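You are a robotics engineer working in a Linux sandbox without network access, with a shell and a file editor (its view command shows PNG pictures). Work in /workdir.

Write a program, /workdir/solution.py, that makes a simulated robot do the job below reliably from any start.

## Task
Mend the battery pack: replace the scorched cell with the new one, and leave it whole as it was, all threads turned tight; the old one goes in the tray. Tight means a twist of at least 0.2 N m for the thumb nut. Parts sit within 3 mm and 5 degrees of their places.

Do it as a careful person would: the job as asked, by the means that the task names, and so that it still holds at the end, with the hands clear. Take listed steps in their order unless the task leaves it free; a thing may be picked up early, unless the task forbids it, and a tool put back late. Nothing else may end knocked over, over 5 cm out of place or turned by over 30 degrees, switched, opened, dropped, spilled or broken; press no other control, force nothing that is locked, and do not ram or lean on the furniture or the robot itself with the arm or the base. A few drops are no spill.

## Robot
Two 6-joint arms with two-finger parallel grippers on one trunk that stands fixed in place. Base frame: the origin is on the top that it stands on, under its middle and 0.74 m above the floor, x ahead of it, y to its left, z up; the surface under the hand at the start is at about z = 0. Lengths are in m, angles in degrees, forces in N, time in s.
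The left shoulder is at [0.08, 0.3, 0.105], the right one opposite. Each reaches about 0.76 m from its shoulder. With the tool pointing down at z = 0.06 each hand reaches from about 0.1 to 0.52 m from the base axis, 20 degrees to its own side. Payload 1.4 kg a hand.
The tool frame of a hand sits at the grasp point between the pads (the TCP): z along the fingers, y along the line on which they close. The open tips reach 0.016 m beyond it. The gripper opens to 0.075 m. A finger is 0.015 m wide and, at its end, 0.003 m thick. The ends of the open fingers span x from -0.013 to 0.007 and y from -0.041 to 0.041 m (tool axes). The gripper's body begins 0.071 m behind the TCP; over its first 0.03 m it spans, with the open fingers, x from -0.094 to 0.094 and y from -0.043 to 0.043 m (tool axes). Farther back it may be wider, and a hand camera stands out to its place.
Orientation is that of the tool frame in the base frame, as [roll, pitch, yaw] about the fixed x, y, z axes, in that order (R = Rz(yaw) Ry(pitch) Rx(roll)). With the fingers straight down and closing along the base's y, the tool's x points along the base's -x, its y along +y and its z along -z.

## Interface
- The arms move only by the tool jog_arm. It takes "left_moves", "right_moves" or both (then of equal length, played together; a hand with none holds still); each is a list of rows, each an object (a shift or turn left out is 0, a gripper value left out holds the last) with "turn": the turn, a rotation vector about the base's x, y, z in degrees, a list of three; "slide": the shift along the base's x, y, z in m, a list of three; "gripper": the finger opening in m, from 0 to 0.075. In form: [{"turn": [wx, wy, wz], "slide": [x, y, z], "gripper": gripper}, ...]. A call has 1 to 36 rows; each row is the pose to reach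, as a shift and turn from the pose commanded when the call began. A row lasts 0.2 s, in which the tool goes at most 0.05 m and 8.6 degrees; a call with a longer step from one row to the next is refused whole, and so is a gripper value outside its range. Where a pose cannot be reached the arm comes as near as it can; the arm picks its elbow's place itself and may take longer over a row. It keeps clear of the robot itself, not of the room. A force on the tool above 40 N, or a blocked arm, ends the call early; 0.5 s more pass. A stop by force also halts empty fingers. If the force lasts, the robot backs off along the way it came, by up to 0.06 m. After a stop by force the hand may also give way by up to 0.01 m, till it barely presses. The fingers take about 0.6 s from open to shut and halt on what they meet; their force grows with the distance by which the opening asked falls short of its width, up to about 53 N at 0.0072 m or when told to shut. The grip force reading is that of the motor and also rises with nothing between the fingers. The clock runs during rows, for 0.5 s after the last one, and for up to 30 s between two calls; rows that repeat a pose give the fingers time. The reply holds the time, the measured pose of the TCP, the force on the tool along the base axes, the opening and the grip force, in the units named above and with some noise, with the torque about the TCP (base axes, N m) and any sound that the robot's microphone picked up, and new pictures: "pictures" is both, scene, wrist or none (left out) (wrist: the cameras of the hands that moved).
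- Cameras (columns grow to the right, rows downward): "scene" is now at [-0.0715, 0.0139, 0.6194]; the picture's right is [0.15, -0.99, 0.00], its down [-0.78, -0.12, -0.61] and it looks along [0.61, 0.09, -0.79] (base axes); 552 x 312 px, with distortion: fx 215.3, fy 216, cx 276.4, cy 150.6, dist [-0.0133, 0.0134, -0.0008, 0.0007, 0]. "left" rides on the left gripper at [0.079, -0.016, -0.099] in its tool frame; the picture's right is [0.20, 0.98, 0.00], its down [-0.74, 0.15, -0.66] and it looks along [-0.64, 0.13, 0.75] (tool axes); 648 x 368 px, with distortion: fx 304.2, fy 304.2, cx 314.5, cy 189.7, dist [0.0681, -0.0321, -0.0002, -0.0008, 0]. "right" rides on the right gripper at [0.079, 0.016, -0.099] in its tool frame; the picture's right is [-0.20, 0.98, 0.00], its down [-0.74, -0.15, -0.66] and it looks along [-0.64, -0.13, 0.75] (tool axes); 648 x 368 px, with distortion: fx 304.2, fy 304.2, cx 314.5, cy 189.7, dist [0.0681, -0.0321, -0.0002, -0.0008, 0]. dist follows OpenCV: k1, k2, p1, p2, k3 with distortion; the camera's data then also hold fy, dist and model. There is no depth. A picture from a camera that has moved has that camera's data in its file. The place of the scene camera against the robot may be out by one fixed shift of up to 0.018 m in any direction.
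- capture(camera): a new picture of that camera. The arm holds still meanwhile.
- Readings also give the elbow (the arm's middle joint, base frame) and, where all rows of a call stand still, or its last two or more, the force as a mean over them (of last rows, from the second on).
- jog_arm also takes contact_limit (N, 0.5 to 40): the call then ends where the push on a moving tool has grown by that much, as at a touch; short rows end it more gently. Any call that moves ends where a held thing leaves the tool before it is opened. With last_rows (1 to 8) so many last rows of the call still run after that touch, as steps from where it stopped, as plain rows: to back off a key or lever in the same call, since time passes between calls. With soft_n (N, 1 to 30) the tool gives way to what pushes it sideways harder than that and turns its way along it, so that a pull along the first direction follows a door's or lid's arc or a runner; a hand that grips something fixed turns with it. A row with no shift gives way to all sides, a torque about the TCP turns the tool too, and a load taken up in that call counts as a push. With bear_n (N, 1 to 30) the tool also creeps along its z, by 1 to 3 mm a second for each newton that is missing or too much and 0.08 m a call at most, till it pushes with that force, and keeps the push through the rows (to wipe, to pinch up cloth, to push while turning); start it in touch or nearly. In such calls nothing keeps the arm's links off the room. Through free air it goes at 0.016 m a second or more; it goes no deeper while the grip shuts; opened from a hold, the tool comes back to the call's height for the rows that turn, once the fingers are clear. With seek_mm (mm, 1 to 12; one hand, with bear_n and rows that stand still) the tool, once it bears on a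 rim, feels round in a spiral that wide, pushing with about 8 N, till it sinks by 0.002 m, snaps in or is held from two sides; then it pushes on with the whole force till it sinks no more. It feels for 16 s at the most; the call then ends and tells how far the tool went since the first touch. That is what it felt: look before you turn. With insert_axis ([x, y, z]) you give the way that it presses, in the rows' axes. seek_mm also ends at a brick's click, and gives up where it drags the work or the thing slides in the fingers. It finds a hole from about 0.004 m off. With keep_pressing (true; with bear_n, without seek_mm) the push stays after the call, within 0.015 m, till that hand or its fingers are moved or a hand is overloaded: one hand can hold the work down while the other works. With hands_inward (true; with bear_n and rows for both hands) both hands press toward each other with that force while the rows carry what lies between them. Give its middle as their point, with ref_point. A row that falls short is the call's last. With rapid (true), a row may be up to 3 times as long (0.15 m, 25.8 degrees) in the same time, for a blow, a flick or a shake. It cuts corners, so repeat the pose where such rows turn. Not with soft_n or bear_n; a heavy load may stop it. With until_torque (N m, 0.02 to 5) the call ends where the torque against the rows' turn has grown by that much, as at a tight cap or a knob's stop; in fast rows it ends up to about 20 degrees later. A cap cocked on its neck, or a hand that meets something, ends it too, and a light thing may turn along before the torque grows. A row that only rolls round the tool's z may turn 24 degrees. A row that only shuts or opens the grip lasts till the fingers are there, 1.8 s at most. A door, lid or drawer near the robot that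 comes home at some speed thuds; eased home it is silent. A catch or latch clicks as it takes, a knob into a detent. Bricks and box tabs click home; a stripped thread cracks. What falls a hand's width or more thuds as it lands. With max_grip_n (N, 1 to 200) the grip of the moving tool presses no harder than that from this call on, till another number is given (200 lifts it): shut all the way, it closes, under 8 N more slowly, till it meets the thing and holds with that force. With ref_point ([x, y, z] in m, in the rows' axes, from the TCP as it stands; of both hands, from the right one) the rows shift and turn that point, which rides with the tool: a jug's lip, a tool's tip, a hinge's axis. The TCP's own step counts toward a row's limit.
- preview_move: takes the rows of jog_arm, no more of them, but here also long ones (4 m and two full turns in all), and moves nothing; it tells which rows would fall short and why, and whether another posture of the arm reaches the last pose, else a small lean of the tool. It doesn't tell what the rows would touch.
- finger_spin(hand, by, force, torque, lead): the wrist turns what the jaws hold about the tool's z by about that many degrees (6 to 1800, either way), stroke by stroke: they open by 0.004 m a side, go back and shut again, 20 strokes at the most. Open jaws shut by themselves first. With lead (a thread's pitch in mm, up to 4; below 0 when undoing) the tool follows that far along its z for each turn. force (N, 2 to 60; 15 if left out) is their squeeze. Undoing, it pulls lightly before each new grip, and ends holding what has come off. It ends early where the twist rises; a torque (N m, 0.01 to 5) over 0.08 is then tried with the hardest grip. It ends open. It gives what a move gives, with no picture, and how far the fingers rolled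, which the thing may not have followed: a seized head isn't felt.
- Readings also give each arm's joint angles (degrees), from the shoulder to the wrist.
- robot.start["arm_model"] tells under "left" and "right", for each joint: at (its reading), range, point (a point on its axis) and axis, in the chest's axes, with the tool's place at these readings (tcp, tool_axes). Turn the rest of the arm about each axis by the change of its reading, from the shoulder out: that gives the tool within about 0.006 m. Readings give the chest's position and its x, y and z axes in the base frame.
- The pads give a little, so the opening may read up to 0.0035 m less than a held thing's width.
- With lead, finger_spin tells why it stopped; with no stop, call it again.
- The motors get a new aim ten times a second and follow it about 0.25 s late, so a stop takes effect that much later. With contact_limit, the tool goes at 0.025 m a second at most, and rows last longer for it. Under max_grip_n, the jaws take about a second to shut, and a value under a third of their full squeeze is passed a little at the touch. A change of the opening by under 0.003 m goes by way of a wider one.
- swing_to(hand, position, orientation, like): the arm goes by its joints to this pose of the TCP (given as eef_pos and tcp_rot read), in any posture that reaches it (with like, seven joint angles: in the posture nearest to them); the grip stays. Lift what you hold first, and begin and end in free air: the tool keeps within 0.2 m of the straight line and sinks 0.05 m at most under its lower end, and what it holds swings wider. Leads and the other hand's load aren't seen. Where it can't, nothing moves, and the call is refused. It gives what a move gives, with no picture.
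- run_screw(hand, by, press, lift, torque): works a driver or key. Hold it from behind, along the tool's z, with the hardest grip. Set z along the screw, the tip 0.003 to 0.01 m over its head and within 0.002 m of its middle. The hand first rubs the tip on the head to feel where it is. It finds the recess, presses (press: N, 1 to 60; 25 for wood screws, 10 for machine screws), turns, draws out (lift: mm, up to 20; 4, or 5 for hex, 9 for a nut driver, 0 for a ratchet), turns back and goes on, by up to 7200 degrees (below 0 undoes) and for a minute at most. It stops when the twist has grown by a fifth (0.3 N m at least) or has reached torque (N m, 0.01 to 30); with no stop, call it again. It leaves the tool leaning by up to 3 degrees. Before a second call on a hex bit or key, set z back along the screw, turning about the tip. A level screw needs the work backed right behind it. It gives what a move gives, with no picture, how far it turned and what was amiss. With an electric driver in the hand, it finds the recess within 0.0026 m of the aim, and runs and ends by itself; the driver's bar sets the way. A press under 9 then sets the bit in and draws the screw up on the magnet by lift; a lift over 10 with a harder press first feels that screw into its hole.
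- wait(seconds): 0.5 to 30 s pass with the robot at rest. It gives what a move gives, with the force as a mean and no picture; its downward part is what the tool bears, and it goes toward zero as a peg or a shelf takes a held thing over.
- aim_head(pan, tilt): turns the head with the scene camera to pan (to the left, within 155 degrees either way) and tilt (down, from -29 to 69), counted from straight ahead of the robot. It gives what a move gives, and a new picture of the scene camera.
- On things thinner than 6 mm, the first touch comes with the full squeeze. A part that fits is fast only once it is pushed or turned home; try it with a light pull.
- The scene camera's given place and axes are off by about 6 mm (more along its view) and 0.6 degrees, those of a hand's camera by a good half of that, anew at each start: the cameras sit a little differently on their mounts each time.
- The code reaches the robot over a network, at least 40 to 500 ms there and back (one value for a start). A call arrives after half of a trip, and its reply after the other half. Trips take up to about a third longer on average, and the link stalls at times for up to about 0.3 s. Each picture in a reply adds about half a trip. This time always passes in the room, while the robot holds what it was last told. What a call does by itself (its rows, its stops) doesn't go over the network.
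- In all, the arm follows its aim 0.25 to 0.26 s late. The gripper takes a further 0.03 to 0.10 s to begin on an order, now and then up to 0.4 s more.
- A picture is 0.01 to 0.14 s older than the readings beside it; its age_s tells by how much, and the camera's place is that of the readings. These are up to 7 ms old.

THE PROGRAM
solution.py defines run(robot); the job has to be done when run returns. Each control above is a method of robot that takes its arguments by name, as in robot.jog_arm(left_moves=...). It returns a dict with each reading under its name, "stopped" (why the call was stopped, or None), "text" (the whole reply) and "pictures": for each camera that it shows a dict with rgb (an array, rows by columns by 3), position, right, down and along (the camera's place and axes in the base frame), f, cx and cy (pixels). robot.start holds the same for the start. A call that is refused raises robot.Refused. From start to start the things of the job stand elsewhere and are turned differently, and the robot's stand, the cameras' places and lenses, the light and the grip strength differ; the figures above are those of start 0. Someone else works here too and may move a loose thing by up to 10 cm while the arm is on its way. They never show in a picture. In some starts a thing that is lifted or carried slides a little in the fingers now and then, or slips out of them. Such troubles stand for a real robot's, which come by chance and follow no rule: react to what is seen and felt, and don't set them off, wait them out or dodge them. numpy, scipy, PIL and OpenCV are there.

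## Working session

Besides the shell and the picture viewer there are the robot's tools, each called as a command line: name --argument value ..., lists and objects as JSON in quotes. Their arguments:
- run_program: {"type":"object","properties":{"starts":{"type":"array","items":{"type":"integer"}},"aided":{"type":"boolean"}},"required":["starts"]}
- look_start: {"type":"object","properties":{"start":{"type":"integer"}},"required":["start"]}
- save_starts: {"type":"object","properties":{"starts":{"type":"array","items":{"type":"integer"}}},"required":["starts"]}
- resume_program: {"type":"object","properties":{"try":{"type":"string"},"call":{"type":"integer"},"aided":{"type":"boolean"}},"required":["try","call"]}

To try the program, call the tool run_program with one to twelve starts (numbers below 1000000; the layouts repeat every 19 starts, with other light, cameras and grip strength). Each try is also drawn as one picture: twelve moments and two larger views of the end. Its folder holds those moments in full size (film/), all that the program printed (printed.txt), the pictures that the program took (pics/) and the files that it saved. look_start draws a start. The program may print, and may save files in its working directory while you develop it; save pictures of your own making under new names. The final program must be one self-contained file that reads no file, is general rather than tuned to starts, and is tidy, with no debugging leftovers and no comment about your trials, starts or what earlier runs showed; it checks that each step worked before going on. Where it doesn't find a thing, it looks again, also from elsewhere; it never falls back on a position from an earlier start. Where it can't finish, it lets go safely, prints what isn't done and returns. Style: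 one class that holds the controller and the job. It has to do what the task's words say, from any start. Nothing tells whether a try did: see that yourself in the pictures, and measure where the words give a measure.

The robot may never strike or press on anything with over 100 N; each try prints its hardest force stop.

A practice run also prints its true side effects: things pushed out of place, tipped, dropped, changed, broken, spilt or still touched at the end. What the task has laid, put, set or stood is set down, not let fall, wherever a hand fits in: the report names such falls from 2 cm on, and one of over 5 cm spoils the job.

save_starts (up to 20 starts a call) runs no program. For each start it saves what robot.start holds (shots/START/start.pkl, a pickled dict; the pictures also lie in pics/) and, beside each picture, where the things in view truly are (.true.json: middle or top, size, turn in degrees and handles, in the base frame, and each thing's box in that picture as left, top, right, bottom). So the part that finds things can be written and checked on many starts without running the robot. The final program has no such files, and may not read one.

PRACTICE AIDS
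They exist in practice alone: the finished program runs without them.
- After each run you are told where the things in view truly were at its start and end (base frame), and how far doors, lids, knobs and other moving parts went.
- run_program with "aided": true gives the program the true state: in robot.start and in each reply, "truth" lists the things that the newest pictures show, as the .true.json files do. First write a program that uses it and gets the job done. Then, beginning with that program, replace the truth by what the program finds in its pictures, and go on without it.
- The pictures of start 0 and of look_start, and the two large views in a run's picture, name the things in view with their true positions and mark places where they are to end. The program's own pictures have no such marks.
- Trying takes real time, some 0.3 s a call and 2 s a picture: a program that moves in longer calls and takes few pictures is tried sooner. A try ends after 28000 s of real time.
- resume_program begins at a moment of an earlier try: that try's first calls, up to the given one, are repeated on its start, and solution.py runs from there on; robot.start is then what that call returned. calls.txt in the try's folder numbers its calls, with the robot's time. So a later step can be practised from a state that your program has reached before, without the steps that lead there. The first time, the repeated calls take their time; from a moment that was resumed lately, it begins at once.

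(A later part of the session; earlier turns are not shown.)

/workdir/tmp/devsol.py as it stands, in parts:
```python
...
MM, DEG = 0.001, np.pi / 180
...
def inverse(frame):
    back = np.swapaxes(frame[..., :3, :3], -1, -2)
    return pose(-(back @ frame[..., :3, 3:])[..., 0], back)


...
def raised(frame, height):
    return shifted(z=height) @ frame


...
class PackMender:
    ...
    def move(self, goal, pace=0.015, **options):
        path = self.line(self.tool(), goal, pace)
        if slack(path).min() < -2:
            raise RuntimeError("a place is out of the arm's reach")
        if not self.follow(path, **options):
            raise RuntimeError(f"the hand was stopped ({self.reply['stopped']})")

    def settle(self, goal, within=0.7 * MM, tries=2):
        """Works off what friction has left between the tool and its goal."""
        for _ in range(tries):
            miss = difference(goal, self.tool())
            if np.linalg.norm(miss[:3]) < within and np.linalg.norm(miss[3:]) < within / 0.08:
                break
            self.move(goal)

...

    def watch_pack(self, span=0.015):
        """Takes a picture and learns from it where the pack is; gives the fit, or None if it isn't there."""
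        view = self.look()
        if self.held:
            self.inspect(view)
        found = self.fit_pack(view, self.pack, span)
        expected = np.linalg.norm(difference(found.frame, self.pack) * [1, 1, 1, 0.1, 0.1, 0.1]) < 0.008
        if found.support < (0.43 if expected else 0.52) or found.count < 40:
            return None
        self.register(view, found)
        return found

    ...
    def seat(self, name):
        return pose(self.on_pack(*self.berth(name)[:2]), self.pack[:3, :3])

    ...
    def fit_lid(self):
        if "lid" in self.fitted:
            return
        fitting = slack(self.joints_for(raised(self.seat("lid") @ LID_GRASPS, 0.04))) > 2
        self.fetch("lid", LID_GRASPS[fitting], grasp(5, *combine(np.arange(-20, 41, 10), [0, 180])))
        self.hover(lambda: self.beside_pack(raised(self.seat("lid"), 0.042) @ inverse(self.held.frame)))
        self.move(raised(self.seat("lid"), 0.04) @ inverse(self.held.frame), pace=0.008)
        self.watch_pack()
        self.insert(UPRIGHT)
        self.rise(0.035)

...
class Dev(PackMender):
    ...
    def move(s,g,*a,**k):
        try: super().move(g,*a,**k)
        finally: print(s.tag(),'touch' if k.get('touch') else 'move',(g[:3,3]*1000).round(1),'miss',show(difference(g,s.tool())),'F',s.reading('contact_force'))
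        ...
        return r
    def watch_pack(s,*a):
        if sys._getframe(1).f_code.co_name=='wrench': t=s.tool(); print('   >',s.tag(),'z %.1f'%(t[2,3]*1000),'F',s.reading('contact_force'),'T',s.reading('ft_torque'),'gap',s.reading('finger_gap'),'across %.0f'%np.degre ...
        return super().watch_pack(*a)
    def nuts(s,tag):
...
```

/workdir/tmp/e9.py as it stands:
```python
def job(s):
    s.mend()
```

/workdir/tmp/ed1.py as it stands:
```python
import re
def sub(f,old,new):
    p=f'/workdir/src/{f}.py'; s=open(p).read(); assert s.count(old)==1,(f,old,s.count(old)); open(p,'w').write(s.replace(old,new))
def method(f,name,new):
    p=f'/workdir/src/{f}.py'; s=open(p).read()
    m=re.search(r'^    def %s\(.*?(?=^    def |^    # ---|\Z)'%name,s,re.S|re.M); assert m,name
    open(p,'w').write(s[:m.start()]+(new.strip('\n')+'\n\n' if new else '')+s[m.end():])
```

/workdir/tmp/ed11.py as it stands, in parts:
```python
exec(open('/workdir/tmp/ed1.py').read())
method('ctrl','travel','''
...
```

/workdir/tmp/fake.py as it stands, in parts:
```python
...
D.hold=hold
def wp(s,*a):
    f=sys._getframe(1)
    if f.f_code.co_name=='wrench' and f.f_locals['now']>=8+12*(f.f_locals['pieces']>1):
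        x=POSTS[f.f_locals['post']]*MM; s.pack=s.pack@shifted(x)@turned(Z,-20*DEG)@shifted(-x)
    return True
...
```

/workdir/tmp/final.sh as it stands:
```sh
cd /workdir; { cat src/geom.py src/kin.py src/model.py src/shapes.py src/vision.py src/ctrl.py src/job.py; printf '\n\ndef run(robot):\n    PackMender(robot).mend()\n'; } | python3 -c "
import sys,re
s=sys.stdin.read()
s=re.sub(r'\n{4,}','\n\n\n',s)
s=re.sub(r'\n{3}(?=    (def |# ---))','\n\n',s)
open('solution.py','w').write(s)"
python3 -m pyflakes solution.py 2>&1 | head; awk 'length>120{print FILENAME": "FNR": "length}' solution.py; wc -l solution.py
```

```bash
cd /workdir; for s in 41 39; do echo == $s; sed -n '/MARK fit_lid/,/MARK fit_nut 0/p' runs/035_start$s/log.txt | grep -E "in hand|pack|touch|truth|Trying" | cut -c1-175 | head -44; done; grep -n "def register" -A34 src/ctrl.py
```

```text
== 41
#191 t=656 r=1151 in hand lid 0.87 328 [ 0.5  0.2 -0.9  0.4  0.6  0.2] [18.5  0.2 15. ]
#191 t=656 r=1152 pack 0.90 461 [-3.9 -2.  -2.3 -1.3  1.2 -0.2] off [-0.9 -0.1 -1.8 -0.8  4.4] at [ 307.7 -268.8] -42.6
#193 t=660 r=1157 in hand lid 0.89 341 [ 0.  -0.  -0.   0.2  0.   0. ] [18.6  0.2 15. ]
#193 t=660 r=1161 pack poor 0.60 47 [-0.   0.1  0.   0.  -0.   0.5]
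#193 t=660 r=1161 pack 0.60 47 [-0.   0.1  0.   0.  -0.   0.5] off [-0.9 -0.  -1.8 -0.8  4.4] at [ 306.9 -269.9] -42.3
#197 t=670 r=1174 touch [ 320.4 -282.5  100.6] miss [-0.1 -1.1 -9.4 -0.6  0.4  0.1] F [2.2, -0.7, 5.5]
#201 t=676 r=1183 touch [ 320.4 -282.8  100.6] miss [-0.6 -0.1 -9.4 -0.4  0.5  0.2] F [2.9, -0.1, 7.9]
#205 t=681 r=1191 touch [ 319.6 -282.8  100.6] miss [-0.9 -0.  -9.5 -0.2  1.  -0.1] F [2.0, -0.8, 6.2]
#209 t=687 r=1200 touch [ 319.4 -282.5  100.6] miss [-1.6  0.  -9.6  0.1  1.1  0. ] F [0.2, 0.3, 4.2]
#212 t=691 r=1206 touch [ 319.4 -282.5  100.6] miss [-3.3 -0.5 -9.3 -0.2  0.8 -0. ] F [1.0, -1.4, 5.7]
#214 t=694 r=1212 touch [ 319.4 -282.5  100.6] miss [-3.1 -0.3 -9.4 -0.4  0.7 -0. ] F [0.2, 0.3, 5.0]
#218 t=700 r=1220 touch [ 319.4 -282.5  100.6] miss [-0.6 -0.1 -9.3 -0.5  0.6  0.2] F [2.0, -0.1, 6.6]
#222 t=706 r=1228 touch [ 319.6 -283.8  100.6] miss [-0.5  0.2 -9.2  0.1  1.   0. ] F [0.6, 0.2, 5.3]
#226 t=712 r=1237 touch [ 318.9 -283.   100.6] miss [-2.5  0.6 -9.3 -0.3  0.8  0.1] F [5.7, -0.5, 6.7]
#230 t=717 r=1246 touch [ 318.9 -283.   100.6] miss [-1.3  0.  -9.  -0.   1.  -0.1] F [2.2, -1.8, 4.4]
#234 t=723 r=1254 touch [ 318.6 -282.8  100.6] miss [-1.6 -1.6 -9.1 -0.6  0.9 -0. ] F [2.5, -0.6, 6.6]
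#238 t=728 r=1262 touch [ 318.6 -282.8  100.6] miss [-0.4 -0.8 -9.3 -0.3  0.8 -0. ] F [-0.9, -1.1, 3.6]
#242 t=734 r=1273 touch [ 318.6 -283.3  100.6] miss [-0.  -0.2 -9.2 -0.1  0.5 -0.2] F [0.9, -0.5, 6.3]
#246 t=740 r=1281 touch [ 321.6 -280.8  100.6] miss [-0.9 -0.4 -9.2 -0.2  0.7 -0. ] F [4.0, -1.3, 7.0]
#250 t=745 r=1290 touch [ 319.1 -280.5  100.6] miss [-0.8 -0.6 -9.1 -0.3  1.  -0.2] F [3.3, -1.4, 6.5]
#254 t=751 r=1299 touch [ 318.9 -284.5  100.6] miss [-0.9 -0.4 -9.3 -0.2  1.  -0.1] F [-0.3, 0.5, 4.4]
Trying again: the lid doesn't go in
#258 t=759 r=1317 in hand lid 0.72 274 [-0.1  0.  -0.  -0.2  0.4  0. ] [18.5  0.2 14.9]
#259 t=763 r=1322 touch [ 437.3 -394.    11.2] miss [ 0.4  0.4 -7.3  0.5 -0.1  0.1] F [6.7, -1.1, 4.3]
#260 t=764 r=1324 touch [ 436.9 -394.3   17.9] miss [-0.3 -0.5 -0.6  0.  -0.  -0.1] F [0.6, -0.5, 0.3]
#271 t=783 r=1348 in hand lid 0.90 334 [ 0.4  0.3 -0.7  0.2  0.4  0.4] [20.5  0.3 17.4]
#271 t=783 r=1349 pack 0.87 483 [-2.4  0.4 -2.4 -1.2  1.1  0. ] off [-0.9 -0.1 -1.8 -0.7  4.4] at [ 307.8 -269.2] -42.4
#273 t=786 r=1355 in hand lid 0.90 334 [ 0.1  0.1 -0.3  0.   0.1  0.1] [20.7  0.4 17.1]
#273 t=786 r=1361 pack 0.71 55 [-0.6 -0.3 -0.  -0.   0.   0.3] off [-0.9 -0.1 -1.8 -0.7  4.4] at [ 307.  -269.3] -42.2
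#276 t=796 r=1372 touch [ 322.  -283.3  102.8] miss [ 0.8 -1.5 -0.2 -0.5  0.  -0.1] F [-1.7, 0.6, -1.6]
#277 t=798 r=1377 touch [ 321.3 -281.8   72.8] miss [-1.2 -0.6 -7.2 -0.5  0.7 -0.2] F [1.0, -1.5, 3.3]
#278 t=799 r=1380 touch [ 322.5 -281.2   79. ] miss [-0.2  0.5 -1.2 -0.1  0.1  0.1] F [3.0, -0.5, 0.2]
== 39
#209 t=665 r=928 in hand lid 0.58 219 [0. 0. 0. 0. 0. 0.] [19.7  0.  18.3]
#209 t=665 r=928 pack 0.88 443 [-1.3 -0.7 -2.1  0.3  0.6 -0.1] off [-0.1 -0.1  3.9  2.8  0.7] at [262.8  97.2] -128.2
#211 t=670 r=937 in hand lid 0.60 231 [0. 0. 0. 0. 0. 0.] [19.7  0.  18.3]
#211 t=670 r=938 pack 0.97 140 [ 5.3 -7.6 -0.4 -0.1  0.2  4.7] off [-0.1 -0.1  3.9  2.8  0.7] at [268.4  88.8] -123.6
#214 t=678 r=948 touch [279.3 105.3 103.8] miss [ 0.4  1.4  2.   0.4  0.  -0. ] F [-0.1, 0.3, -2.6]
#215 t=681 r=952 touch [278.9 103.9  73.8] miss [ -2.6   8.1 -15.6   2.9   1.4  -0.1] F [0.5, 1.7, 8.0]
#217 t=688 r=963 touch [278.9 103.9  73.8] miss [ -5.1  11.  -15.3   3.9   2.6  -0.2] F [-0.9, 1.4, 6.0]
#219 t=694 r=975 touch [278.9 103.9  73.8] miss [ -7.2  12.3 -15.1   4.5   3.1  -0.2] F [-2.8, 0.5, 4.8]
Trying again: the lid doesn't go home
#224 t=710 r=1005 in hand lid 0.62 243 [-0.2  0.   2.8  0.1 -5.4  0.2] [19.5  0.  21.1]
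#225 t=715 r=1010 touch [336.4 286.3  15.1] miss [-0.8 -0.7 -3.9 -0.2  0.1  0. ] F [0.8, -1.1, 0.7]
#226 t=716 r=1012 touch [337.3 287.   18.5] miss [-2.8 -0.3 -2.  -0.1  0.6  0. ] F [1.8, 0.4, 0.0]
#236 t=737 r=1039 in hand lid 0.59 218 [0. 0. 0. 0. 0. 0.] [20.   0.  18.1]
#236 t=737 r=1040 pack 0.85 411 [ 10.7 -18.6  -2.    0.3   0.4   8.4] off [-0.1 -0.1  3.9  2.8  0.7] at [280.7  69. ] -115.2
#238 t=744 r=1054 in hand lid 0.57 219 [0. 0. 0. 0. 0. 0.] [20.   0.  18.1]
#238 t=744 r=1054 pack 0.85 429 [-0.6  1.7 -1.4  0.2  0.4  0.1] off [-0.1 -0.1  3.9  2.8  0.7] at [281.3  69.5] -115.2
#240 t=750 r=1063 in hand lid 0.58 223 [0. 0. 0. 0. 0. 0.] [20.   0.  18.1]
#240 t=750 r=1063 pack 0.86 196 [ 2.2 -0.6 -0.7  0.4  0.8  0.6] off [-0.  -0.1  3.8  2.8  0.7] at [283.1  68.9] -114.9
#244 t=759 r=1077 touch [291.5  87.  103.7] miss [ 4.   0.2 -1.8  0.4 -0.9  0.1] F [-2.9, 1.1, -0.3]
#245 t=762 r=1083 touch [287.5  86.9  73.7] miss [ -0.3   5.6 -17.1   3.    0.6   0.2] F [-1.7, 0.3, 8.7]
#247 t=769 r=1093 touch [287.5  86.9  73.7] miss [ -2.2   7.  -16.9   3.3   1.3   0. ] F [-4.2, 3.7, 6.5]
#249 t=776 r=1103 touch [287.5  86.9  73.7] miss [ -6.5   9.4 -17.    3.8   2.   -0.2] F [-1.2, 1.8, 7.2]
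Trying again: the lid doesn't go home
#254 t=792 r=1134 in hand lid 0.66 254 [-0.8 -0.1  2.4  0.1 -4.4  0.2] [19.3 -0.1 20.5]
#255 t=797 r=1139 touch [335.9 286.8  15. ] miss [ 2.4 -1.8 -2.8 -0.3 -0.3  0. ] F [-5.3, 0.7, 0.1]
#256 t=798 r=1141 touch [333.6 288.6  17.3] miss [ 0.1 -0.3 -0.9 -0.1 -0.1  0. ] F [0.2, 0.6, -0.4]
#267 t=822 r=1168 in hand lid 0.59 214 [0. 0. 0. 0. 0. 0.] [21.9  0.  18.7]
#267 t=822 r=1169 pack 0.87 388 [ 25.4 -18.8  -1.7   0.    0.4   0.8] off [-0.  -0.1  3.8  2.8  0.7] at [309.3  49.4] -114.4
#269 t=827 r=1177 in hand lid 0.61 223 [-0.3 -0.2 -0.3 -0.1  0.  -0.4] [21.6 -0.2 18.4]
#269 t=827 r=1178 pack 0.84 415 [-0.8  0.4 -1.  -0.1  0.4  0.2] off [-0.  -0.1  3.8  2.8  0.7] at [309.9  49.6] -114.3
#271 t=833 r=1187 in hand lid 0.60 218 [ 0.1 -0.  -0.2 -0.   0.1 -0. ] [21.7 -0.2 18.2]
#271 t=833 r=1188 pack 1.00 69 [ 0.3 -0.2  0.  -0.  -0.  -0.2] off [-0.  -0.1  3.8  2.8  0.7] at [309.7  49.6] -114.3
#275 t=843 r=1200 touch [318.5  69.2 103.9] miss [ 0.4 -0.   0.4  0.1  0.3  0.2] F [-0.5, 0.9, -0.4]
#276 t=846 r=1206 touch [318.2  69.2  73.9] miss [-0.2  0.3 -5.3  0.6  0.6 -0.1] F [-2.4, 0.9, 1.4]
#277 t=847 r=1209 touch [318.3  68.9  78.2] miss [ 0.2  0.4 -1.5  0.   0.1  0.1] F [1.7, -1.0, 1.6]
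277:    def register(self, view, found):
278-        """Kalman step: a fit of the pack corrects the arm's errors and the pack's place.
279-
280-        A surprising height or tilt is put down to passing play, a surprising place to the pack having moved.
281-        """
282-        seen, state = inverse(view.frame) @ found.frame, np.zeros(18)
283-        noise = np.linalg.inv(found.certainty + np.diag(spread(20, 20, 20, 9, 9, 9) ** -2))
284-        miss, doubt = difference(self.bearing(state).camera @ seen, self.pack), self.pack_doubt() + noise
285-        upright, level = (miss[k] @ np.linalg.solve(doubt[k][:, k], miss[k]) for k in ([2, 3, 4], [0, 1, 5]))
286-        if level > 16 + upright:
287-            self.unsettle(np.hypot(*miss[:2]), miss[5] / DEG)
288-        for _ in range(3):
289-            now = self.bearing(state, max(1, upright / 6) ** 2)
290-            gain = now.doubt @ now.slopes.T @ np.linalg.inv(now.slopes @ now.doubt @ now.slopes.T + noise)
291-            state = gain @ (difference(now.camera @ seen, now.pack) + now.slopes @ state)
292-        self.doubt = (now.doubt - gain @ now.slopes @ now.doubt)[:12, :12]
293-        self.offsets, self.shift, self.play = self.offsets + state[:6], self.shift + state[6:9], state[12:]
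294-        self.pack = nudged(self.pack, LEVEL @ state[9:12])
295-        view.frame = self.tool() @ self.mount
296-
297-    def unsettle(self, shift, turn):
298-        """The pack may have moved by about so much."""
299-        self.doubt[9:, 9:] += np.diag([shift, shift, turn * DEG]) ** 2
300-
301-    def pack_shape(self):
302-        return np.vstack(list(self.fitted.values()))
303-
304-    def load(self):
305-        """What the hand holds, as a list of (shape, frame) bodies."""
306-        return [(self.held.shape, self.tool() @ self.held.frame)] if self.held else []
307-
308-    def scenery(self, without=None):
309-        """The pack and the loose things, as a list of (shape, frame) bodies."""
310-        return [(self.pack_shape(), self.pack)] + [(thing.shape, thing.frame)
311-                                                   for name, thing in self.things.items() if name != without]
```

```bash
cd /workdir; python3 - <<'E'
exec(open('/workdir/tmp/ed1.py').read())
sub('job','def watch_pack(self, span=0.015):','def watch_pack(self, span=0.015, support=0.43):')
sub('job','if found.support < (0.43 if expected else 0.52) or found.count < 40:','if found.support < support + 0.09 * (not expected) or found.count < 40:')
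sub('job','''        self.move(raised(self.seat("lid"), 0.04) @ inverse(self.held.frame), pace=0.008)
        self.watch_pack()
''','''        above = raised(self.seat("lid"), 0.04) @ inverse(self.held.frame)
        self.move(above, pace=0.008)
        self.settle(above, 2 * MM, 1)
        self.watch_pack(support=0.68)
''')
sub('devbase','def watch_pack(s,*a):','def watch_pack(s,*a,**k):')
sub('devbase','return super().watch_pack(*a)','return super().watch_pack(*a,**k)')
E
sed -i 's/^def wp(s,\*a):/def wp(s,*a,**k):/' tmp/fake.py; OUT=tmp/devsol.py python3 tmp/mk.py tmp/e9.py; python3 tmp/fake.py 9 | tail -1; bash tmp/final.sh; cp solution.py tmp/final_048.py; python3 -c "
import ast;ast.parse(open('solution.py').read())"; diff tmp/final_046.py solution.py
```

```text
The pack is mended.
python3.13: No module named pyflakes
1771 solution.py
831,832c831,832
<     def travel(self, goal, **options):
<         """Takes the hand, and what it holds, to a goal on the way that keeps best clear."""
---
>     def way_to(self, goal, least=0.0):
>         """The route to a goal that keeps best clear; None if it has less room than so much, and than its ends allow."""
837,839d836
<         self.play = np.zeros(6)
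<         if slack(self.joints_for(goal)) < -1:
<             raise RuntimeError("a place is out of the arm's reach")
841c838
<         at_ends = room(np.array([self.joints(), self.joints_for(goal)])).min()
---
>         at_start, at_goal = room(np.array([self.joints(), self.joints_for(goal)]))
845c842,843
<             rooms = room(np.linspace(path[:-1], path[1:], 3)[1:])
---
>             postures = np.linspace(path[:-1], path[1:], 3)[1:]
>             rooms = room(postures)
848,849c846,848
<                 best = Record(cost=cost, room=rooms.min(), parts=parts)
<             if number > 12 and best.room > min(at_ends - MM, 0.015):
---
>                 allowed = np.minimum(at_start + 0.03 * np.abs(postures - path[0]).max(-1), at_goal) - 3 * MM
>                 best = Record(cost=cost, room=rooms[rooms < allowed].min(initial=1), parts=parts)
>             if number > 12 and best.room > 0.015:
851c850,858
<         if best.room < min(at_ends, 0.003) - 0.003:
---
>         return best.parts if best.room >= least else None
> 
>     def travel(self, goal, **options):
>         """Takes the hand, and what it holds, to a goal."""
>         self.play = np.zeros(6)
>         if slack(self.joints_for(goal)) < -1:
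>             raise RuntimeError("a place is out of the arm's reach")
>         parts = self.way_to(goal)
>         if not parts:
853c860
<         if not self.follow(*best.parts, **options):
---
>         if not self.follow(*parts, **options):
944c951
<     def watch_pack(self, span=0.015):
---
>     def watch_pack(self, span=0.015, support=0.43):
951c958
<         if found.support < (0.43 if expected else 0.52) or found.count < 40:
---
>         if found.support < support + 0.09 * (not expected) or found.count < 40:
1157,1158c1164,1166
<             best = next((k for k in np.argsort(0.002 * effort + 0.1 * slant - score)
<                          if score[k] > 0.004 and slack(self.joints_for(above(tools[k]))) > 0), None)
---
>             order = [k for k in np.argsort(0.002 * effort + 0.1 * slant - score)
>                      if score[k] > 0.004 and slack(self.joints_for(above(tools[k]))) > 0]
>             best = next((k for least in (0.012, 0.007) for k in order if self.way_to(above(tools[k]), least)), None)
1198c1206,1209
<         return places[np.where(score > 0, score + 0.05 * apart.clip(0, 0.08) - 0.01 * way - 0.1 * cramped, -1).argmax()]
---
>         order = np.argsort(0.01 * way + 0.1 * cramped - 0.05 * apart.clip(0, 0.08) - score)
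>         best = places[order[score[order] > 0]]
>         return next((place for place in best[:200:20]
>                      if self.way_to(raised(place, 0.02) @ inverse(self.held.frame), 0.006)), best[0])
1443,1444c1454,1457
<         self.move(raised(self.seat("lid"), 0.04) @ inverse(self.held.frame), pace=0.008)
<         self.watch_pack()
---
>         above = raised(self.seat("lid"), 0.04) @ inverse(self.held.frame)
>         self.move(above, pace=0.008)
>         self.settle(above, 2 * MM, 1)
>         self.watch_pack(support=0.68)
```

run_program --starts '[72,73,74,76,78,79,80,81,84,85,87,89]'

```text
start 72: the program ran to its end; ended at 1278 s after 430 calls; force stops 0; side effects: none; picture: runs/048_start72/film.png
truly, at the start (base frame, m): pack base middle [0.303, -0.221, 0.047], turned -42.0 degrees; cell middle [0.317, -0.057, 0.033], turned 15.0 degrees; cell spacer middle [0.303, -0.221, 0.067], turned -42.0 degrees; contact board middle [0.303, -0.221, 0.081], turned -42.0 degrees; thumb nut middle [0.243, -0.166, 0.083], turned -42.0 degrees; thumb nut middle [0.364, -0.276, 0.083], turned -42.0 degrees; pack scrap top [0.407, -0.159, 0.004], turned 127.0 degrees; tray middle [0.407, -0.159, 0.018], turned 127.0 degrees; cell holder middle [0.134, 0.007, 0.012], turned -45.0 degrees; leaflet middle [0.652, -0.07, 0.133], turned -44.0 degrees
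truly, at the end (base frame, m): pack base middle [0.309, -0.227, 0.047], turned -48.0 degrees; cell middle [0.27, -0.185, 0.038], turned -49.0 degrees; cell middle [0.285, -0.202, 0.038], turned -47.0 degrees; cell middle [0.301, -0.219, 0.038], turned -48.0 degrees; cell middle [0.317, -0.236, 0.038], turned -174.0 degrees; cell middle [0.332, -0.253, 0.038], turned -47.0 degrees; cell middle [0.348, -0.27, 0.038], turned -47.0 degrees; cell spacer middle [0.308, -0.227, 0.067], turned -48.0 degrees; contact board middle [0.308, -0.227, 0.081], turned -48.0 degrees; thumb nut middle [0.254, -0.166, 0.083], turned 6.0 degrees; thumb nut middle [0.364, -0.287, 0.083], turned 121.0 degrees; scorched cell middle [0.404, -0.159, 0.037], turned 128.0 degrees; pack scrap top [0.407, -0.159, 0.004], turned 128.0 degrees; tray middle [0.407, -0.159, 0.018], turned 128.0 degrees; cell holder middle [0.134, 0.007, 0.012], turned -45.0 degrees; leaflet middle [0.652, -0.07, 0.133], turned -44.0 degrees
The pack is mended.

start 73: the program ran to its end; ended at 1215 s after 414 calls; force stops 0; side effects: none; picture: runs/048_start73/film.png
truly, at the start (base frame, m): pack base middle [0.293, -0.233, 0.047], turned -94.0 degrees; cell middle [0.297, -0.176, 0.038], turned -94.0 degrees; cell middle [0.295, -0.199, 0.038], turned -94.0 degrees; cell middle [0.294, -0.222, 0.038], turned -94.0 degrees; cell middle [0.427, -0.178, 0.033], turned 152.0 degrees; cell middle [0.291, -0.268, 0.038], turned -94.0 degrees; cell middle [0.289, -0.291, 0.038], turned -94.0 degrees; cell spacer middle [0.293, -0.233, 0.067], turned -94.0 degrees; contact board middle [0.293, -0.233, 0.081], turned -94.0 degrees; thumb nut middle [0.299, -0.151, 0.083], turned -94.0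 degrees; thumb nut middle [0.288, -0.315, 0.083], turned -94.0 degrees; scorched cell middle [0.292, -0.245, 0.038], turned -94.0 degrees; pack scrap top [0.339, 0.057, 0.004], turned -45.0 degrees; tray middle [0.339, 0.057, 0.018], turned -45.0 degrees; cell holder middle [0.205, 0.007, 0.012], turned -45.0 degrees; leaflet middle [0.703, -0.17, 0.133], turned -53.0 degrees
truly, at the end (base frame, m): pack base middle [0.295, -0.233, 0.047], turned -93.0 degrees; cell middle [0.298, -0.176, 0.038], turned -93.0 degrees; cell middle [0.297, -0.199, 0.038], turned -93.0 degrees; cell middle [0.296, -0.222, 0.038], turned -93.0 degrees; cell middle [0.294, -0.245, 0.038], turned 16.0 degrees; cell middle [0.293, -0.268, 0.038], turned -93.0 degrees; cell middle [0.292, -0.291, 0.038], turned -93.0 degrees; cell spacer middle [0.295, -0.233, 0.067], turned -93.0 degrees; contact board middle [0.295, -0.233, 0.081], turned -93.0 degrees; thumb nut middle [0.299, -0.151, 0.083], turned -82.0 degrees; thumb nut middle [0.291, -0.315, 0.083], turned 84.0 degrees; scorched cell middle [0.349, 0.041, 0.037], turned -15.0 degrees; pack scrap top [0.339, 0.057, 0.004], turned -45.0 degrees; tray middle [0.339, 0.057, 0.018], turned -45.0 degrees; cell holder middle [0.205, 0.007, 0.012], turned -45.0 degrees; leaflet middle [0.703, -0.17, 0.133], turned -53.0 degrees
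The pack is mended.

start 74: the program ran to its end; ended at 1185 s after 453 calls; force stops 0; side effects: none; picture: runs/048_start74/film.png
truly, at the start (base frame, m): pack base middle [0.385, -0.178, 0.047], turned -141.0 degrees; cell middle [0.43, -0.142, 0.038], turned -141.0 degrees; cell middle [0.412, -0.157, 0.038], turned -141.0 degrees; cell middle [0.394, -0.171, 0.038], turned -141.0 degrees; cell middle [0.258, -0.152, 0.033], turned -74.0 degrees; cell middle [0.358, -0.2, 0.038], turned -141.0 degrees; cell middle [0.34, -0.214, 0.038], turned -141.0 degrees; cell spacer middle [0.385, -0.178, 0.067], turned -141.0 degrees; contact board middle [0.385, -0.178, 0.081], turned -141.0 degrees; thumb nut middle [0.449, -0.127, 0.083], turned -141.0 degrees; thumb nut middle [0.321, -0.23, 0.083], turned -141.0 degrees; scorched cell middle [0.376, -0.186, 0.038], turned -141.0 degrees; pack scrap top [0.43, 0.15, 0.004], turned -90.0 degrees; cell holder middle [0.3, 0.21, 0.012], turned -90.0 degrees; tray middle [0.43, 0.15, 0.018], turned -90.0 degrees; leaflet middle [0.602, -0.157, 0.133], turned -88.0 degrees
truly, at the end (base frame, m): pack base middle [0.385, -0.179, 0.047], turned -141.0 degrees; cell middle [0.429, -0.142, 0.038], turned -141.0 degrees; cell middle [0.411, -0.157, 0.038], turned -140.0 degrees; cell middle [0.393, -0.171, 0.038], turned -140.0 degrees; cell middle [0.376, -0.186, 0.038], turned 87.0 degrees; cell middle [0.358, -0.2, 0.038], turned -140.0 degrees; cell middle [0.34, -0.214, 0.038], turned -142.0 degrees; cell spacer middle [0.385, -0.178, 0.067], turned -141.0 degrees; contact board middle [0.385, -0.178, 0.081], turned -141.0 degrees; thumb nut middle [0.449, -0.127, 0.083], turned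 7.0 degrees; thumb nut middle [0.321, -0.23, 0.083], turned 3.0 degrees; scorched cell middle [0.446, 0.164, 0.037], turned 46.0 degrees; pack scrap top [0.43, 0.15, 0.004], turned -90.0 degrees; cell holder middle [0.3, 0.21, 0.012], turned -90.0 degrees; tray middle [0.43, 0.15, 0.018], turned -90.0 degrees; leaflet middle [0.602, -0.157, 0.133], turned -88.0 degrees
The pack is mended.

start 76: the program ran to its end; ended at 1322 s after 470 calls; force stops 0; side effects: none; picture: runs/048_start76/film.png
truly, at the start (base frame, m): pack base middle [0.35, -0.027, 0.047], turned -120.0 degrees; cell middle [0.472, 0.365, 0.033], turned -21.0 degrees; cell middle [0.332, -0.057, 0.038], turned -120.0 degrees; cell middle [0.321, -0.077, 0.038], turned -120.0 degrees; cell spacer middle [0.35, -0.027, 0.067], turned -120.0 degrees; contact board middle [0.35, -0.027, 0.081], turned -120.0 degrees; thumb nut middle [0.391, 0.044, 0.083], turned -120.0 degrees; thumb nut middle [0.309, -0.098, 0.083], turned -120.0 degrees; pack scrap top [0.415, 0.207, 0.004], turned 18.0 degrees; tray middle [0.415, 0.207, 0.018], turned 18.0 degrees; cell holder middle [0.573, 0.361, 0.012], turned -135.0 degrees; leaflet middle [0.574, -0.082, 0.133], turned -143.0 degrees
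truly, at the end (base frame, m): pack base middle [0.35, -0.031, 0.047], turned -120.0 degrees; cell middle [0.379, 0.019, 0.038], turned -121.0 degrees; cell middle [0.367, -0.001, 0.038], turned -120.0 degrees; cell middle [0.356, -0.021, 0.038], turned -120.0 degrees; cell middle [0.344, -0.041, 0.038], turned 116.0 degrees; cell middle [0.333, -0.061, 0.038], turned -121.0 degrees; cell middle [0.321, -0.08, 0.038], turned -120.0 degrees; cell spacer middle [0.35, -0.03, 0.067], turned -120.0 degrees; contact board middle [0.35, -0.03, 0.081], turned -120.0 degrees; thumb nut middle [0.392, 0.04, 0.083], turned -110.0 degrees; thumb nut middle [0.309, -0.102, 0.083], turned -159.0 degrees; scorched cell middle [0.413, 0.208, 0.037], turned 18.0 degrees; pack scrap top [0.416, 0.208, 0.004], turned 18.0 degrees; leaflet middle [0.574, -0.082, 0.133], turned -143.0 degrees; tray middle [0.416, 0.208, 0.018], turned 18.0 degrees
The pack is mended.

start 78: the program ran to its end; ended at 1226 s after 478 calls; force stops 2, the hardest at 40 N; side effects: none; picture: runs/048_start78/film.png
truly, at the start (base frame, m): pack base middle [0.406, -0.234, 0.047], turned -142.0 degrees; cell middle [0.451, -0.199, 0.038], turned -142.0 degrees; cell middle [0.433, -0.213, 0.038], turned -142.0 degrees; cell middle [0.415, -0.227, 0.038], turned -142.0 degrees; cell middle [0.13, -0.108, 0.033], turned 125.0 degrees; cell middle [0.379, -0.256, 0.038], turned -142.0 degrees; cell middle [0.36, -0.27, 0.038], turned -142.0 degrees; cell spacer middle [0.406, -0.234, 0.067], turned -142.0 degrees; contact board middle [0.406, -0.234, 0.081], turned -142.0 degrees; thumb nut middle [0.47, -0.184, 0.083], turned -142.0 degrees; thumb nut middle [0.341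, -0.285, 0.083], turned -142.0 degrees; scorched cell middle [0.397, -0.242, 0.038], turned -142.0 degrees; pack scrap top [0.304, 0.021, 0.004], turned -45.0 degrees; tray middle [0.304, 0.021, 0.018], turned -45.0 degrees; cell holder middle [0.17, -0.028, 0.012], turned -45.0 degrees; leaflet middle [0.683, -0.121, 0.133], turned -58.0 degrees
truly, at the end (base frame, m): pack base middle [0.404, -0.235, 0.047], turned -141.0 degrees; cell middle [0.449, -0.198, 0.038], turned -141.0 degrees; cell middle [0.431, -0.213, 0.038], turned -141.0 degrees; cell middle [0.413, -0.228, 0.038], turned -140.0 degrees; cell middle [0.395, -0.242, 0.038], turned 164.0 degrees; cell middle [0.377, -0.257, 0.038], turned -140.0 degrees; cell middle [0.359, -0.271, 0.038], turned -141.0 degrees; cell spacer middle [0.404, -0.234, 0.067], turned -141.0 degrees; contact board middle [0.404, -0.234, 0.081], turned -141.0 degrees; thumb nut middle [0.468, -0.183, 0.083], turned 21.0 degrees; thumb nut middle [0.34, -0.287, 0.083], turned 0.0 degrees; scorched cell middle [0.303, 0.018, 0.037], turned 136.0 degrees; pack scrap top [0.304, 0.021, 0.004], turned -45.0 degrees; tray middle [0.304, 0.021, 0.018], turned -45.0 degrees; cell holder middle [0.17, -0.028, 0.012], turned -45.0 degrees; leaflet middle [0.683, -0.121, 0.133], turned -58.0 degrees
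Trying again: the hand was stopped at a nut (stopped in row 3 (right hand): the force on the tool passed its limit at 40 N (the readings are from after the stop); the commanded pose is now the measured one)
The pack is mended.

start 79: the program ran to its end; ended at 1400 s after 449 calls; force stops 0; side effects: none; picture: runs/048_start79/film.png
truly, at the start (base frame, m): pack base middle [0.347, -0.276, 0.047], turned -48.0 degrees; cell middle [0.329, -0.14, 0.033], turned 104.0 degrees; cell spacer middle [0.347, -0.276, 0.067], turned -48.0 degrees; contact board middle [0.347, -0.276, 0.081], turned -48.0 degrees; thumb nut middle [0.292, -0.215, 0.083], turned -48.0 degrees; thumb nut middle [0.402, -0.336, 0.083], turned -48.0 degrees; pack scrap top [0.304, 0.021, 0.004], turned -45.0 degrees; tray middle [0.304, 0.021, 0.018], turned -45.0 degrees; cell holder middle [0.17, -0.028, 0.012], turned -45.0 degrees; leaflet middle [0.706, -0.157, 0.133], turned -63.0 degrees
truly, at the end (base frame, m): pack base middle [0.287, -0.267, 0.047], turned -33.0 degrees; cell middle [0.239, -0.236, 0.038], turned -34.0 degrees; cell middle [0.258, -0.248, 0.039], turned -34.0 degrees; cell middle [0.278, -0.261, 0.039], turned -33.0 degrees; cell middle [0.297, -0.273, 0.039], turned 52.0 degrees; cell middle [0.316, -0.286, 0.039], turned -33.0 degrees; cell middle [0.335, -0.298, 0.039], turned -33.0 degrees; cell spacer middle [0.287, -0.267, 0.069], turned -33.0 degrees; contact board middle [0.287, -0.267, 0.082], turned -33.0 degrees; thumb nut middle [0.218, -0.222, 0.083], turned 111.0 degrees; thumb nut middle [0.327, -0.384, 0.008], turned -104.0 degrees; scorched cell middle [0.308, 0.024, 0.037], turned -66.0 degrees; pack scrap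 top [0.304, 0.021, 0.004], turned -45.0 degrees; tray middle [0.304, 0.021, 0.018], turned -45.0 degrees; cell holder middle [0.17, -0.028, 0.012], turned -45.0 degrees; leaflet middle [0.706, -0.157, 0.133], turned -63.0 degrees
Trying again: the fingers missed the nut 1
Trying again: the fingers missed the nut 1
Trying again: the fingers missed the nut 1
Trying again: the fingers missed the nut 1
Stopped, as the fingers missed the nut 1. Not done: tighten the second nut, put the pack back in its place, check the pack.

start 80: the program ran to its end; ended at 1276 s after 465 calls; force stops 0; side effects: none; picture: runs/048_start80/film.png
truly, at the start (base frame, m): pack base middle [0.426, -0.246, 0.047], turned -23.0 degrees; cell middle [0.373, -0.224, 0.038], turned -23.0 degrees; cell middle [0.394, -0.233, 0.038], turned -23.0 degrees; cell middle [0.415, -0.242, 0.038], turned -23.0 degrees; cell middle [0.245, -0.194, 0.033], turned 30.0 degrees; cell middle [0.458, -0.259, 0.038], turned -23.0 degrees; cell middle [0.479, -0.268, 0.038], turned -23.0 degrees; cell spacer middle [0.426, -0.246, 0.067], turned -23.0 degrees; contact board middle [0.426, -0.246, 0.081], turned -23.0 degrees; thumb nut middle [0.35, -0.214, 0.083], turned -23.0 degrees; thumb nut middle [0.501, -0.278, 0.083], turned -23.0 degrees; scorched cell middle [0.437, -0.251, 0.038], turned -23.0 degrees; pack scrap top [0.331, -0.008, 0.004], turned 125.0 degrees; tray middle [0.331, -0.008, 0.018], turned 125.0 degrees; cell holder middle [0.099, 0.042, 0.012], turned -45.0 degrees; leaflet middle [0.576, 0.035, 0.133], turned -46.0 degrees
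truly, at the end (base frame, m): pack base middle [0.426, -0.246, 0.047], turned -24.0 degrees; cell middle [0.373, -0.223, 0.038], turned -24.0 degrees; cell middle [0.394, -0.232, 0.038], turned -24.0 degrees; cell middle [0.415, -0.241, 0.038], turned -23.0 degrees; cell middle [0.436, -0.251, 0.038], turned -5.0 degrees; cell middle [0.457, -0.26, 0.038], turned -23.0 degrees; cell middle [0.478, -0.269, 0.038], turned -23.0 degrees; cell spacer middle [0.425, -0.246, 0.067], turned -24.0 degrees; contact board middle [0.425, -0.246, 0.081], turned -24.0 degrees; thumb nut middle [0.35, -0.213, 0.083], turned -98.0 degrees; thumb nut middle [0.501, -0.279, 0.083], turned 163.0 degrees; scorched cell middle [0.331, -0.012, 0.037], turned 121.0 degrees; pack scrap top [0.331, -0.009, 0.004], turned 125.0 degrees; tray middle [0.331, -0.009, 0.018], turned 125.0 degrees; cell holder middle [0.099, 0.042, 0.012], turned -45.0 degrees; leaflet middle [0.576, 0.035, 0.133], turned -46.0 degrees
The pack is mended.

start 81: the program ran to its end; ended at 1843 s after 524 calls; force stops 1, the hardest at 40 N; side effects: none; picture: runs/048_start81/film.png
truly, at the start (base frame, m): pack base middle [0.277, 0.023, 0.047], turned -131.0 degrees; cell middle [0.269, -0.1, 0.033], turned -139.0 degrees; cell spacer middle [0.277, 0.023, 0.067], turned -131.0 degrees; contact board middle [0.277, 0.023, 0.081], turned -131.0 degrees; thumb nut middle [0.331, 0.085, 0.083], turned -131.0 degrees; thumb nut middle [0.224, -0.039, 0.083], turned -131.0 degrees; pack scrap top [0.481, 0.085, 0.004], turned -135.0 degrees; leaflet middle [0.398, -0.302, 0.133], turned -130.0 degrees; cell holder middle [0.431, 0.219, 0.012], turned -135.0 degrees; tray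 middle [0.481, 0.085, 0.018], turned -135.0 degrees
truly, at the end (base frame, m): pack base middle [0.28, 0.023, 0.047], turned -130.0 degrees; cell middle [0.317, 0.067, 0.038], turned -130.0 degrees; cell middle [0.302, 0.049, 0.038], turned -130.0 degrees; cell middle [0.287, 0.031, 0.038], turned -130.0 degrees; cell middle [0.272, 0.014, 0.038], turned -1.0 degrees; cell middle [0.258, -0.004, 0.038], turned -131.0 degrees; cell middle [0.243, -0.021, 0.038], turned -130.0 degrees; cell spacer middle [0.28, 0.023, 0.067], turned -130.0 degrees; contact board middle [0.28, 0.023, 0.081], turned -130.0 degrees; thumb nut middle [0.333, 0.085, 0.083], turned -27.0 degrees; thumb nut middle [0.227, -0.04, 0.083], turned -31.0 degrees; scorched cell middle [0.453, 0.081, 0.037], turned 87.0 degrees; pack scrap top [0.481, 0.085, 0.004], turned -135.0 degrees; leaflet middle [0.398, -0.302, 0.133], turned -130.0 degrees; cell holder middle [0.431, 0.219, 0.012], turned -135.0 degrees; tray middle [0.481, 0.085, 0.018], turned -135.0 degrees
Trying again: the hand was stopped at a nut (stopped in row 3 (left hand): the force on the tool passed its limit at 40 N (the readings are from after the stop); the commanded pose is now the measured one)
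The pack is mended.

start 84: the program ran to its end; ended at 1239 s after 463 calls; force stops 0; side effects: none; picture: runs/048_start84/film.png
truly, at the start (base frame, m): pack base middle [0.184, -0.015, 0.047], turned -178.0 degrees; cell middle [0.577, 0.237, 0.033], turned 99.0 degrees; cell spacer middle [0.184, -0.015, 0.067], turned -178.0 degrees; contact board middle [0.184, -0.015, 0.081], turned -178.0 degrees; thumb nut middle [0.266, -0.011, 0.083], turned -178.0 degrees; thumb nut middle [0.102, -0.018, 0.083], turned -178.0 degrees; pack scrap top [0.395, 0.078, 0.004], turned -121.0 degrees; cell holder middle [0.502, 0.29, 0.012], turned -135.0 degrees; tray middle [0.395, 0.078, 0.018], turned -121.0 degrees; leaflet middle [0.51, -0.118, 0.133], turned -125.0 degrees
truly, at the end (base frame, m): pack base middle [0.185, -0.011, 0.047], turned -176.0 degrees; cell middle [0.242, -0.007, 0.038], turned -177.0 degrees; cell middle [0.219, -0.008, 0.038], turned -176.0 degrees; cell middle [0.196, -0.01, 0.038], turned -177.0 degrees; cell middle [0.174, -0.011, 0.038], turned -112.0 degrees; cell middle [0.151, -0.013, 0.038], turned -177.0 degrees; cell middle [0.128, -0.014, 0.038], turned -176.0 degrees; cell spacer middle [0.185, -0.01, 0.067], turned -177.0 degrees; contact board middle [0.185, -0.01, 0.081], turned -176.0 degrees; thumb nut middle [0.267, -0.006, 0.083], turned -56.0 degrees; thumb nut middle [0.103, -0.016, 0.083], turned -94.0 degrees; scorched cell middle [0.399, 0.091, 0.037], turned 53.0 degrees; pack scrap top [0.395, 0.078, 0.004], turned -121.0 degrees; tray middle [0.395, 0.078, 0.018], turned -121.0 degrees; leaflet middle [0.51, -0.118, 0.133], turned -125.0 degrees; cell holder middle [0.502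, 0.29, 0.012], turned -135.0 degrees
The pack is mended.

start 85: the program ran to its end; ended at 1324 s after 467 calls; force stops 0; side effects: none; picture: runs/048_start85/film.png
truly, at the start (base frame, m): pack base middle [0.378, -0.263, 0.047], turned -3.0 degrees; cell middle [0.123, -0.15, 0.033], turned -90.0 degrees; cell spacer middle [0.378, -0.263, 0.067], turned -3.0 degrees; contact board middle [0.378, -0.263, 0.081], turned -3.0 degrees; thumb nut middle [0.296, -0.259, 0.083], turned -3.0 degrees; thumb nut middle [0.46, -0.266, 0.083], turned -3.0 degrees; pack scrap top [0.313, -0.016, 0.004], turned 155.0 degrees; tray middle [0.313, -0.016, 0.018], turned 155.0 degrees; cell holder middle [0.134, 0.007, 0.012], turned -45.0 degrees; leaflet middle [0.641, -0.023, 0.133], turned -48.0 degrees
truly, at the end (base frame, m): pack base middle [0.378, -0.262, 0.047], turned -3.0 degrees; cell spacer middle [0.378, -0.262, 0.067], turned -3.0 degrees; contact board middle [0.377, -0.262, 0.081], turned -3.0 degrees; thumb nut middle [0.296, -0.258, 0.083], turned -44.0 degrees; thumb nut middle [0.46, -0.266, 0.083], turned 172.0 degrees; scorched cell middle [0.315, -0.015, 0.037], turned 162.0 degrees; pack scrap top [0.313, -0.016, 0.004], turned 155.0 degrees; tray middle [0.313, -0.016, 0.018], turned 155.0 degrees; cell holder middle [0.134, 0.007, 0.012], turned -45.0 degrees; leaflet middle [0.641, -0.023, 0.133], turned -48.0 degrees
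The pack is mended.

start 87: the program ran to its end; ended at 975 s after 342 calls; force stops 0; side effects: none; picture: runs/048_start87/film.png
truly, at the start (base frame, m): pack base middle [0.449, -0.249, 0.047], turned -14.0 degrees; cell middle [0.393, -0.234, 0.038], turned -14.0 degrees; cell middle [0.415, -0.24, 0.038], turned -14.0 degrees; cell middle [0.438, -0.246, 0.038], turned -14.0 degrees; cell middle [0.345, -0.171, 0.033], turned -47.0 degrees; cell middle [0.482, -0.257, 0.038], turned -14.0 degrees; cell middle [0.505, -0.263, 0.038], turned -14.0 degrees; cell spacer middle [0.449, -0.249, 0.067], turned -14.0 degrees; contact board middle [0.449, -0.249, 0.081], turned -14.0 degrees; thumb nut middle [0.369, -0.228, 0.083], turned -14.0 degrees; thumb nut middle [0.528, -0.269, 0.083], turned -14.0 degrees; scorched cell middle [0.46, -0.251, 0.038], turned -14.0 degrees; pack scrap top [0.332, -0.023, 0.004], turned 122.0 degrees; tray middle [0.332, -0.023, 0.018], turned 122.0 degrees; cell holder middle [0.134, 0.007, 0.012], turned -45.0 degrees; leaflet middle [0.604, -0.022, 0.133], turned -48.0 degrees
truly, at the end (base frame, m): pack base middle [0.329, -0.25, 0.047], turned -9.0 degrees; cell middle [0.273, -0.241, 0.039], turned -8.0 degrees; cell middle [0.295, -0.244, 0.039], turned -8.0 degrees; cell middle [0.318, -0.248, 0.039], turned -8.0 degrees; cell middle [0.34, -0.251, 0.039], turned 47.0 degrees; cell middle [0.364, -0.255, 0.039], turned -8.0 degrees; cell middle [0.386, -0.258, 0.039], turned -8.0 degrees; cell spacer middle [0.252, -0.343, 0.006], turned -21.0 degrees; contact board middle [0.239, -0.338, 0.02], turned -21.0 degrees; thumb nut middle [0.398, -0.399, 0.008], turned -116.0 degrees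; thumb nut middle [0.401, -0.141, 0.008], turned -64.0 degrees; scorched cell middle [0.332, -0.026, 0.037], turned 122.0 degrees; pack scrap top [0.332, -0.023, 0.004], turned 122.0 degrees; tray middle [0.332, -0.023, 0.018], turned 122.0 degrees; cell holder middle [0.134, 0.007, 0.012], turned -45.0 degrees; leaflet middle [0.604, -0.022, 0.133], turned -48.0 degrees
Trying again: the lid slipped out of the fingers
Trying again: the lid doesn't go in
Trying again: the lid slipped out of the fingers
Trying again: the lid doesn't go home
Stopped, as the lid doesn't go home. Not done: fit the spacer and board, fit the first nut, run the first nut down, fit the second nut, run the second nut down, tighten the first nut, tighten the second nut, put the pack back in its place, check the pack.

start 89: the program ran to its end; ended at 1200 s after 446 calls; force stops 0; side effects: none; picture: runs/048_start89/film.png
truly, at the start (base frame, m): pack base middle [0.455, -0.243, 0.047], turned -58.0 degrees; cell middle [0.425, -0.194, 0.038], turned -58.0 degrees; cell middle [0.437, -0.213, 0.038], turned -58.0 degrees; cell middle [0.449, -0.233, 0.038], turned -58.0 degrees; cell middle [0.332, -0.163, 0.033], turned -51.0 degrees; cell middle [0.474, -0.272, 0.038], turned -58.0 degrees; cell middle [0.486, -0.292, 0.038], turned -58.0 degrees; cell spacer middle [0.455, -0.243, 0.067], turned -58.0 degrees; contact board middle [0.455, -0.243, 0.081], turned -58.0 degrees; thumb nut middle [0.412, -0.173, 0.083], turned -58.0 degrees; thumb nut middle [0.498, -0.313, 0.083], turned -58.0 degrees; scorched cell middle [0.461, -0.253, 0.038], turned -58.0 degrees; pack scrap top [0.339, 0.057, 0.004], turned -45.0 degrees; tray middle [0.339, 0.057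, 0.018], turned -45.0 degrees; leaflet middle [0.641, -0.12, 0.133], turned -48.0 degrees; cell holder middle [0.205, 0.007, 0.012], turned -45.0 degrees
truly, at the end (base frame, m): pack base middle [0.455, -0.246, 0.047], turned -58.0 degrees; cell middle [0.425, -0.198, 0.038], turned -58.0 degrees; cell middle [0.437, -0.217, 0.038], turned -58.0 degrees; cell middle [0.449, -0.237, 0.038], turned -58.0 degrees; cell middle [0.461, -0.256, 0.038], turned 153.0 degrees; cell middle [0.473, -0.276, 0.038], turned -58.0 degrees; cell middle [0.485, -0.295, 0.038], turned -57.0 degrees; cell spacer middle [0.455, -0.247, 0.067], turned -58.0 degrees; contact board middle [0.455, -0.246, 0.081], turned -58.0 degrees; thumb nut middle [0.412, -0.177, 0.083], turned -94.0 degrees; thumb nut middle [0.498, -0.316, 0.083], turned 91.0 degrees; scorched cell middle [0.344, 0.057, 0.037], turned -14.0 degrees; pack scrap top [0.339, 0.057, 0.004], turned -45.0 degrees; tray middle [0.339, 0.057, 0.018], turned -45.0 degrees; leaflet middle [0.641, -0.12, 0.133], turned -48.0 degrees; cell holder middle [0.205, 0.007, 0.012], turned -45.0 degrees
The pack is mended.
```

```bash
cd /workdir; ls runs/048_start79/pics | grep png | tr '\n' ' ' | cut -c1-2500; echo; grep -n capture runs/048_start79/calls.txt | awk '{print $1,$2}' | cut -d: -f2 | tr '\n' ';' | cut -c1-2500; cat runs/048_start79/printed.txt | head; head -c 600 runs/048_start79/pics/$(ls runs/048_start79/pics | grep json | tail -1)
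```

```text
000_left.png 000_right.png 000_scene.png 001_scene.png 002_right.png 005_right.png 006_scene.png 009_right.png 012_right.png 015_right.png 028_right.png 031_right.png 033_right.png 040_right.png 046_right.png 054_right.png 060_right.png 064_right.png 072_right.png 076_right.png 080_right.png 084_right.png 088_right.png 092_right.png 096_right.png 100_right.png 103_right.png 108_right.png 110_right.png 113_right.png 120_right.png 127_right.png 131_right.png 134_right.png 138_right.png 141_right.png 145_right.png 148_right.png 152_right.png 154_right.png 159_right.png 161_right.png 164_right.png 171_right.png 173_right.png 179_right.png 185_right.png 188_right.png 195_right.png 197_right.png 204_right.png 206_right.png 212_right.png 214_right.png 225_right.png 227_right.png 232_right.png 234_right.png 244_right.png 246_right.png 251_right.png 261_right.png 267_right.png 270_right.png 273_right.png 276_right.png 280_right.png 283_right.png 286_right.png 289_right.png 291_right.png 295_right.png 297_right.png 303_right.png 338_right.png 340_right.png 347_right.png 350_right.png 353_right.png 356_right.png 359_right.png 363_right.png 366_right.png 369_right.png 372_right.png 375_right.png 386_right.png 389_right.png 395_right.png 397_right.png 399_right.png 402_right.png 404_right.png 406_right.png 408_right.png 414_right.png 421_right.png 423_right.png 426_right.png 432_right.png 439_right.png 445_right.png 452_right.png 459_right.png 467_right.png 475_right.png 483_right.png 492_right.png 

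1 0.1;2 7.8;4 10.0;5 13.6;7 23.4;9 29.0;11 36.7;21 60.5;23 75.0;25 78.0;30 90.6;35 99.4;41 113.7;46 120.4;49 133.3;55 152.3;58 175.0;61 197.7;64 220.2;67 242.8;70 264.7;73 286.8;76 309.4;78 328.8;82 353.3;84 355.8;87 366.5;93 379.1;99 404.3;102 425.4;105 436.8;108 458.8;111 480.8;114 500.4;117 522.2;120 543.8;122 561.8;126 585.1;128 587.8;131 598.5;137 610.2;139 613.0;145 627.1;151 641.6;153 643.9;160 659.7;162 665.8;168 680.5;170 683.9;176 698.2;178 701.3;188 719.8;190 723.0;195 736.1;197 739.7;206 761.3;208 764.4;213 776.7;223 792.4;228 805.8;231 817.0;234 828.1;237 839.0;240 850.3;243 861.4;246 872.7;249 883.8;251 891.5;254 898.5;256 901.0;262 917.3;296 976.6;298 984.2;304 999.0;307 1010.0;310 1027.5;313 1038.5;316 1049.4;319 1066.8;322 1079.8;325 1090.7;328 1101.7;331 1116.0;341 1142.9;344 1164.9;350 1174.6;352 1178.3;354 1182.4;356 1212.0;358 1215.4;360 1218.6;362 1223.3;368 1259.9;375 1270.6;377 1274.3;379 1278.3;385 1291.1;392 1302.5;398 1319.3;405 1332.8;411 1346.7;419 1357.6;427 1368.5;435 1379.5;444 1391.7;
Trying again: the fingers missed the nut 1
Trying again: the fingers missed the nut 1
Trying again: the fingers missed the nut 1
Trying again: the fingers missed the nut 1
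Stopped, as the fingers missed the nut 1. Not done: tighten the second nut, put the pack back in its place, check the pack.
{"position": [0.368, -0.3876, 0.2204], "right": [-0.9963, -0.0621, 0.059], "down": [-0.0097, 0.7668, 0.6418], "along": [-0.085, 0.6389, -0.7646], "f": 304.2, "cx": 314.5, "cy": 189.7, "fy": 304.2, "dist": [0.0681, -0.0321, -0.0002, -0.0008, 0], "model": "radial", "age_s": 0.115}
```

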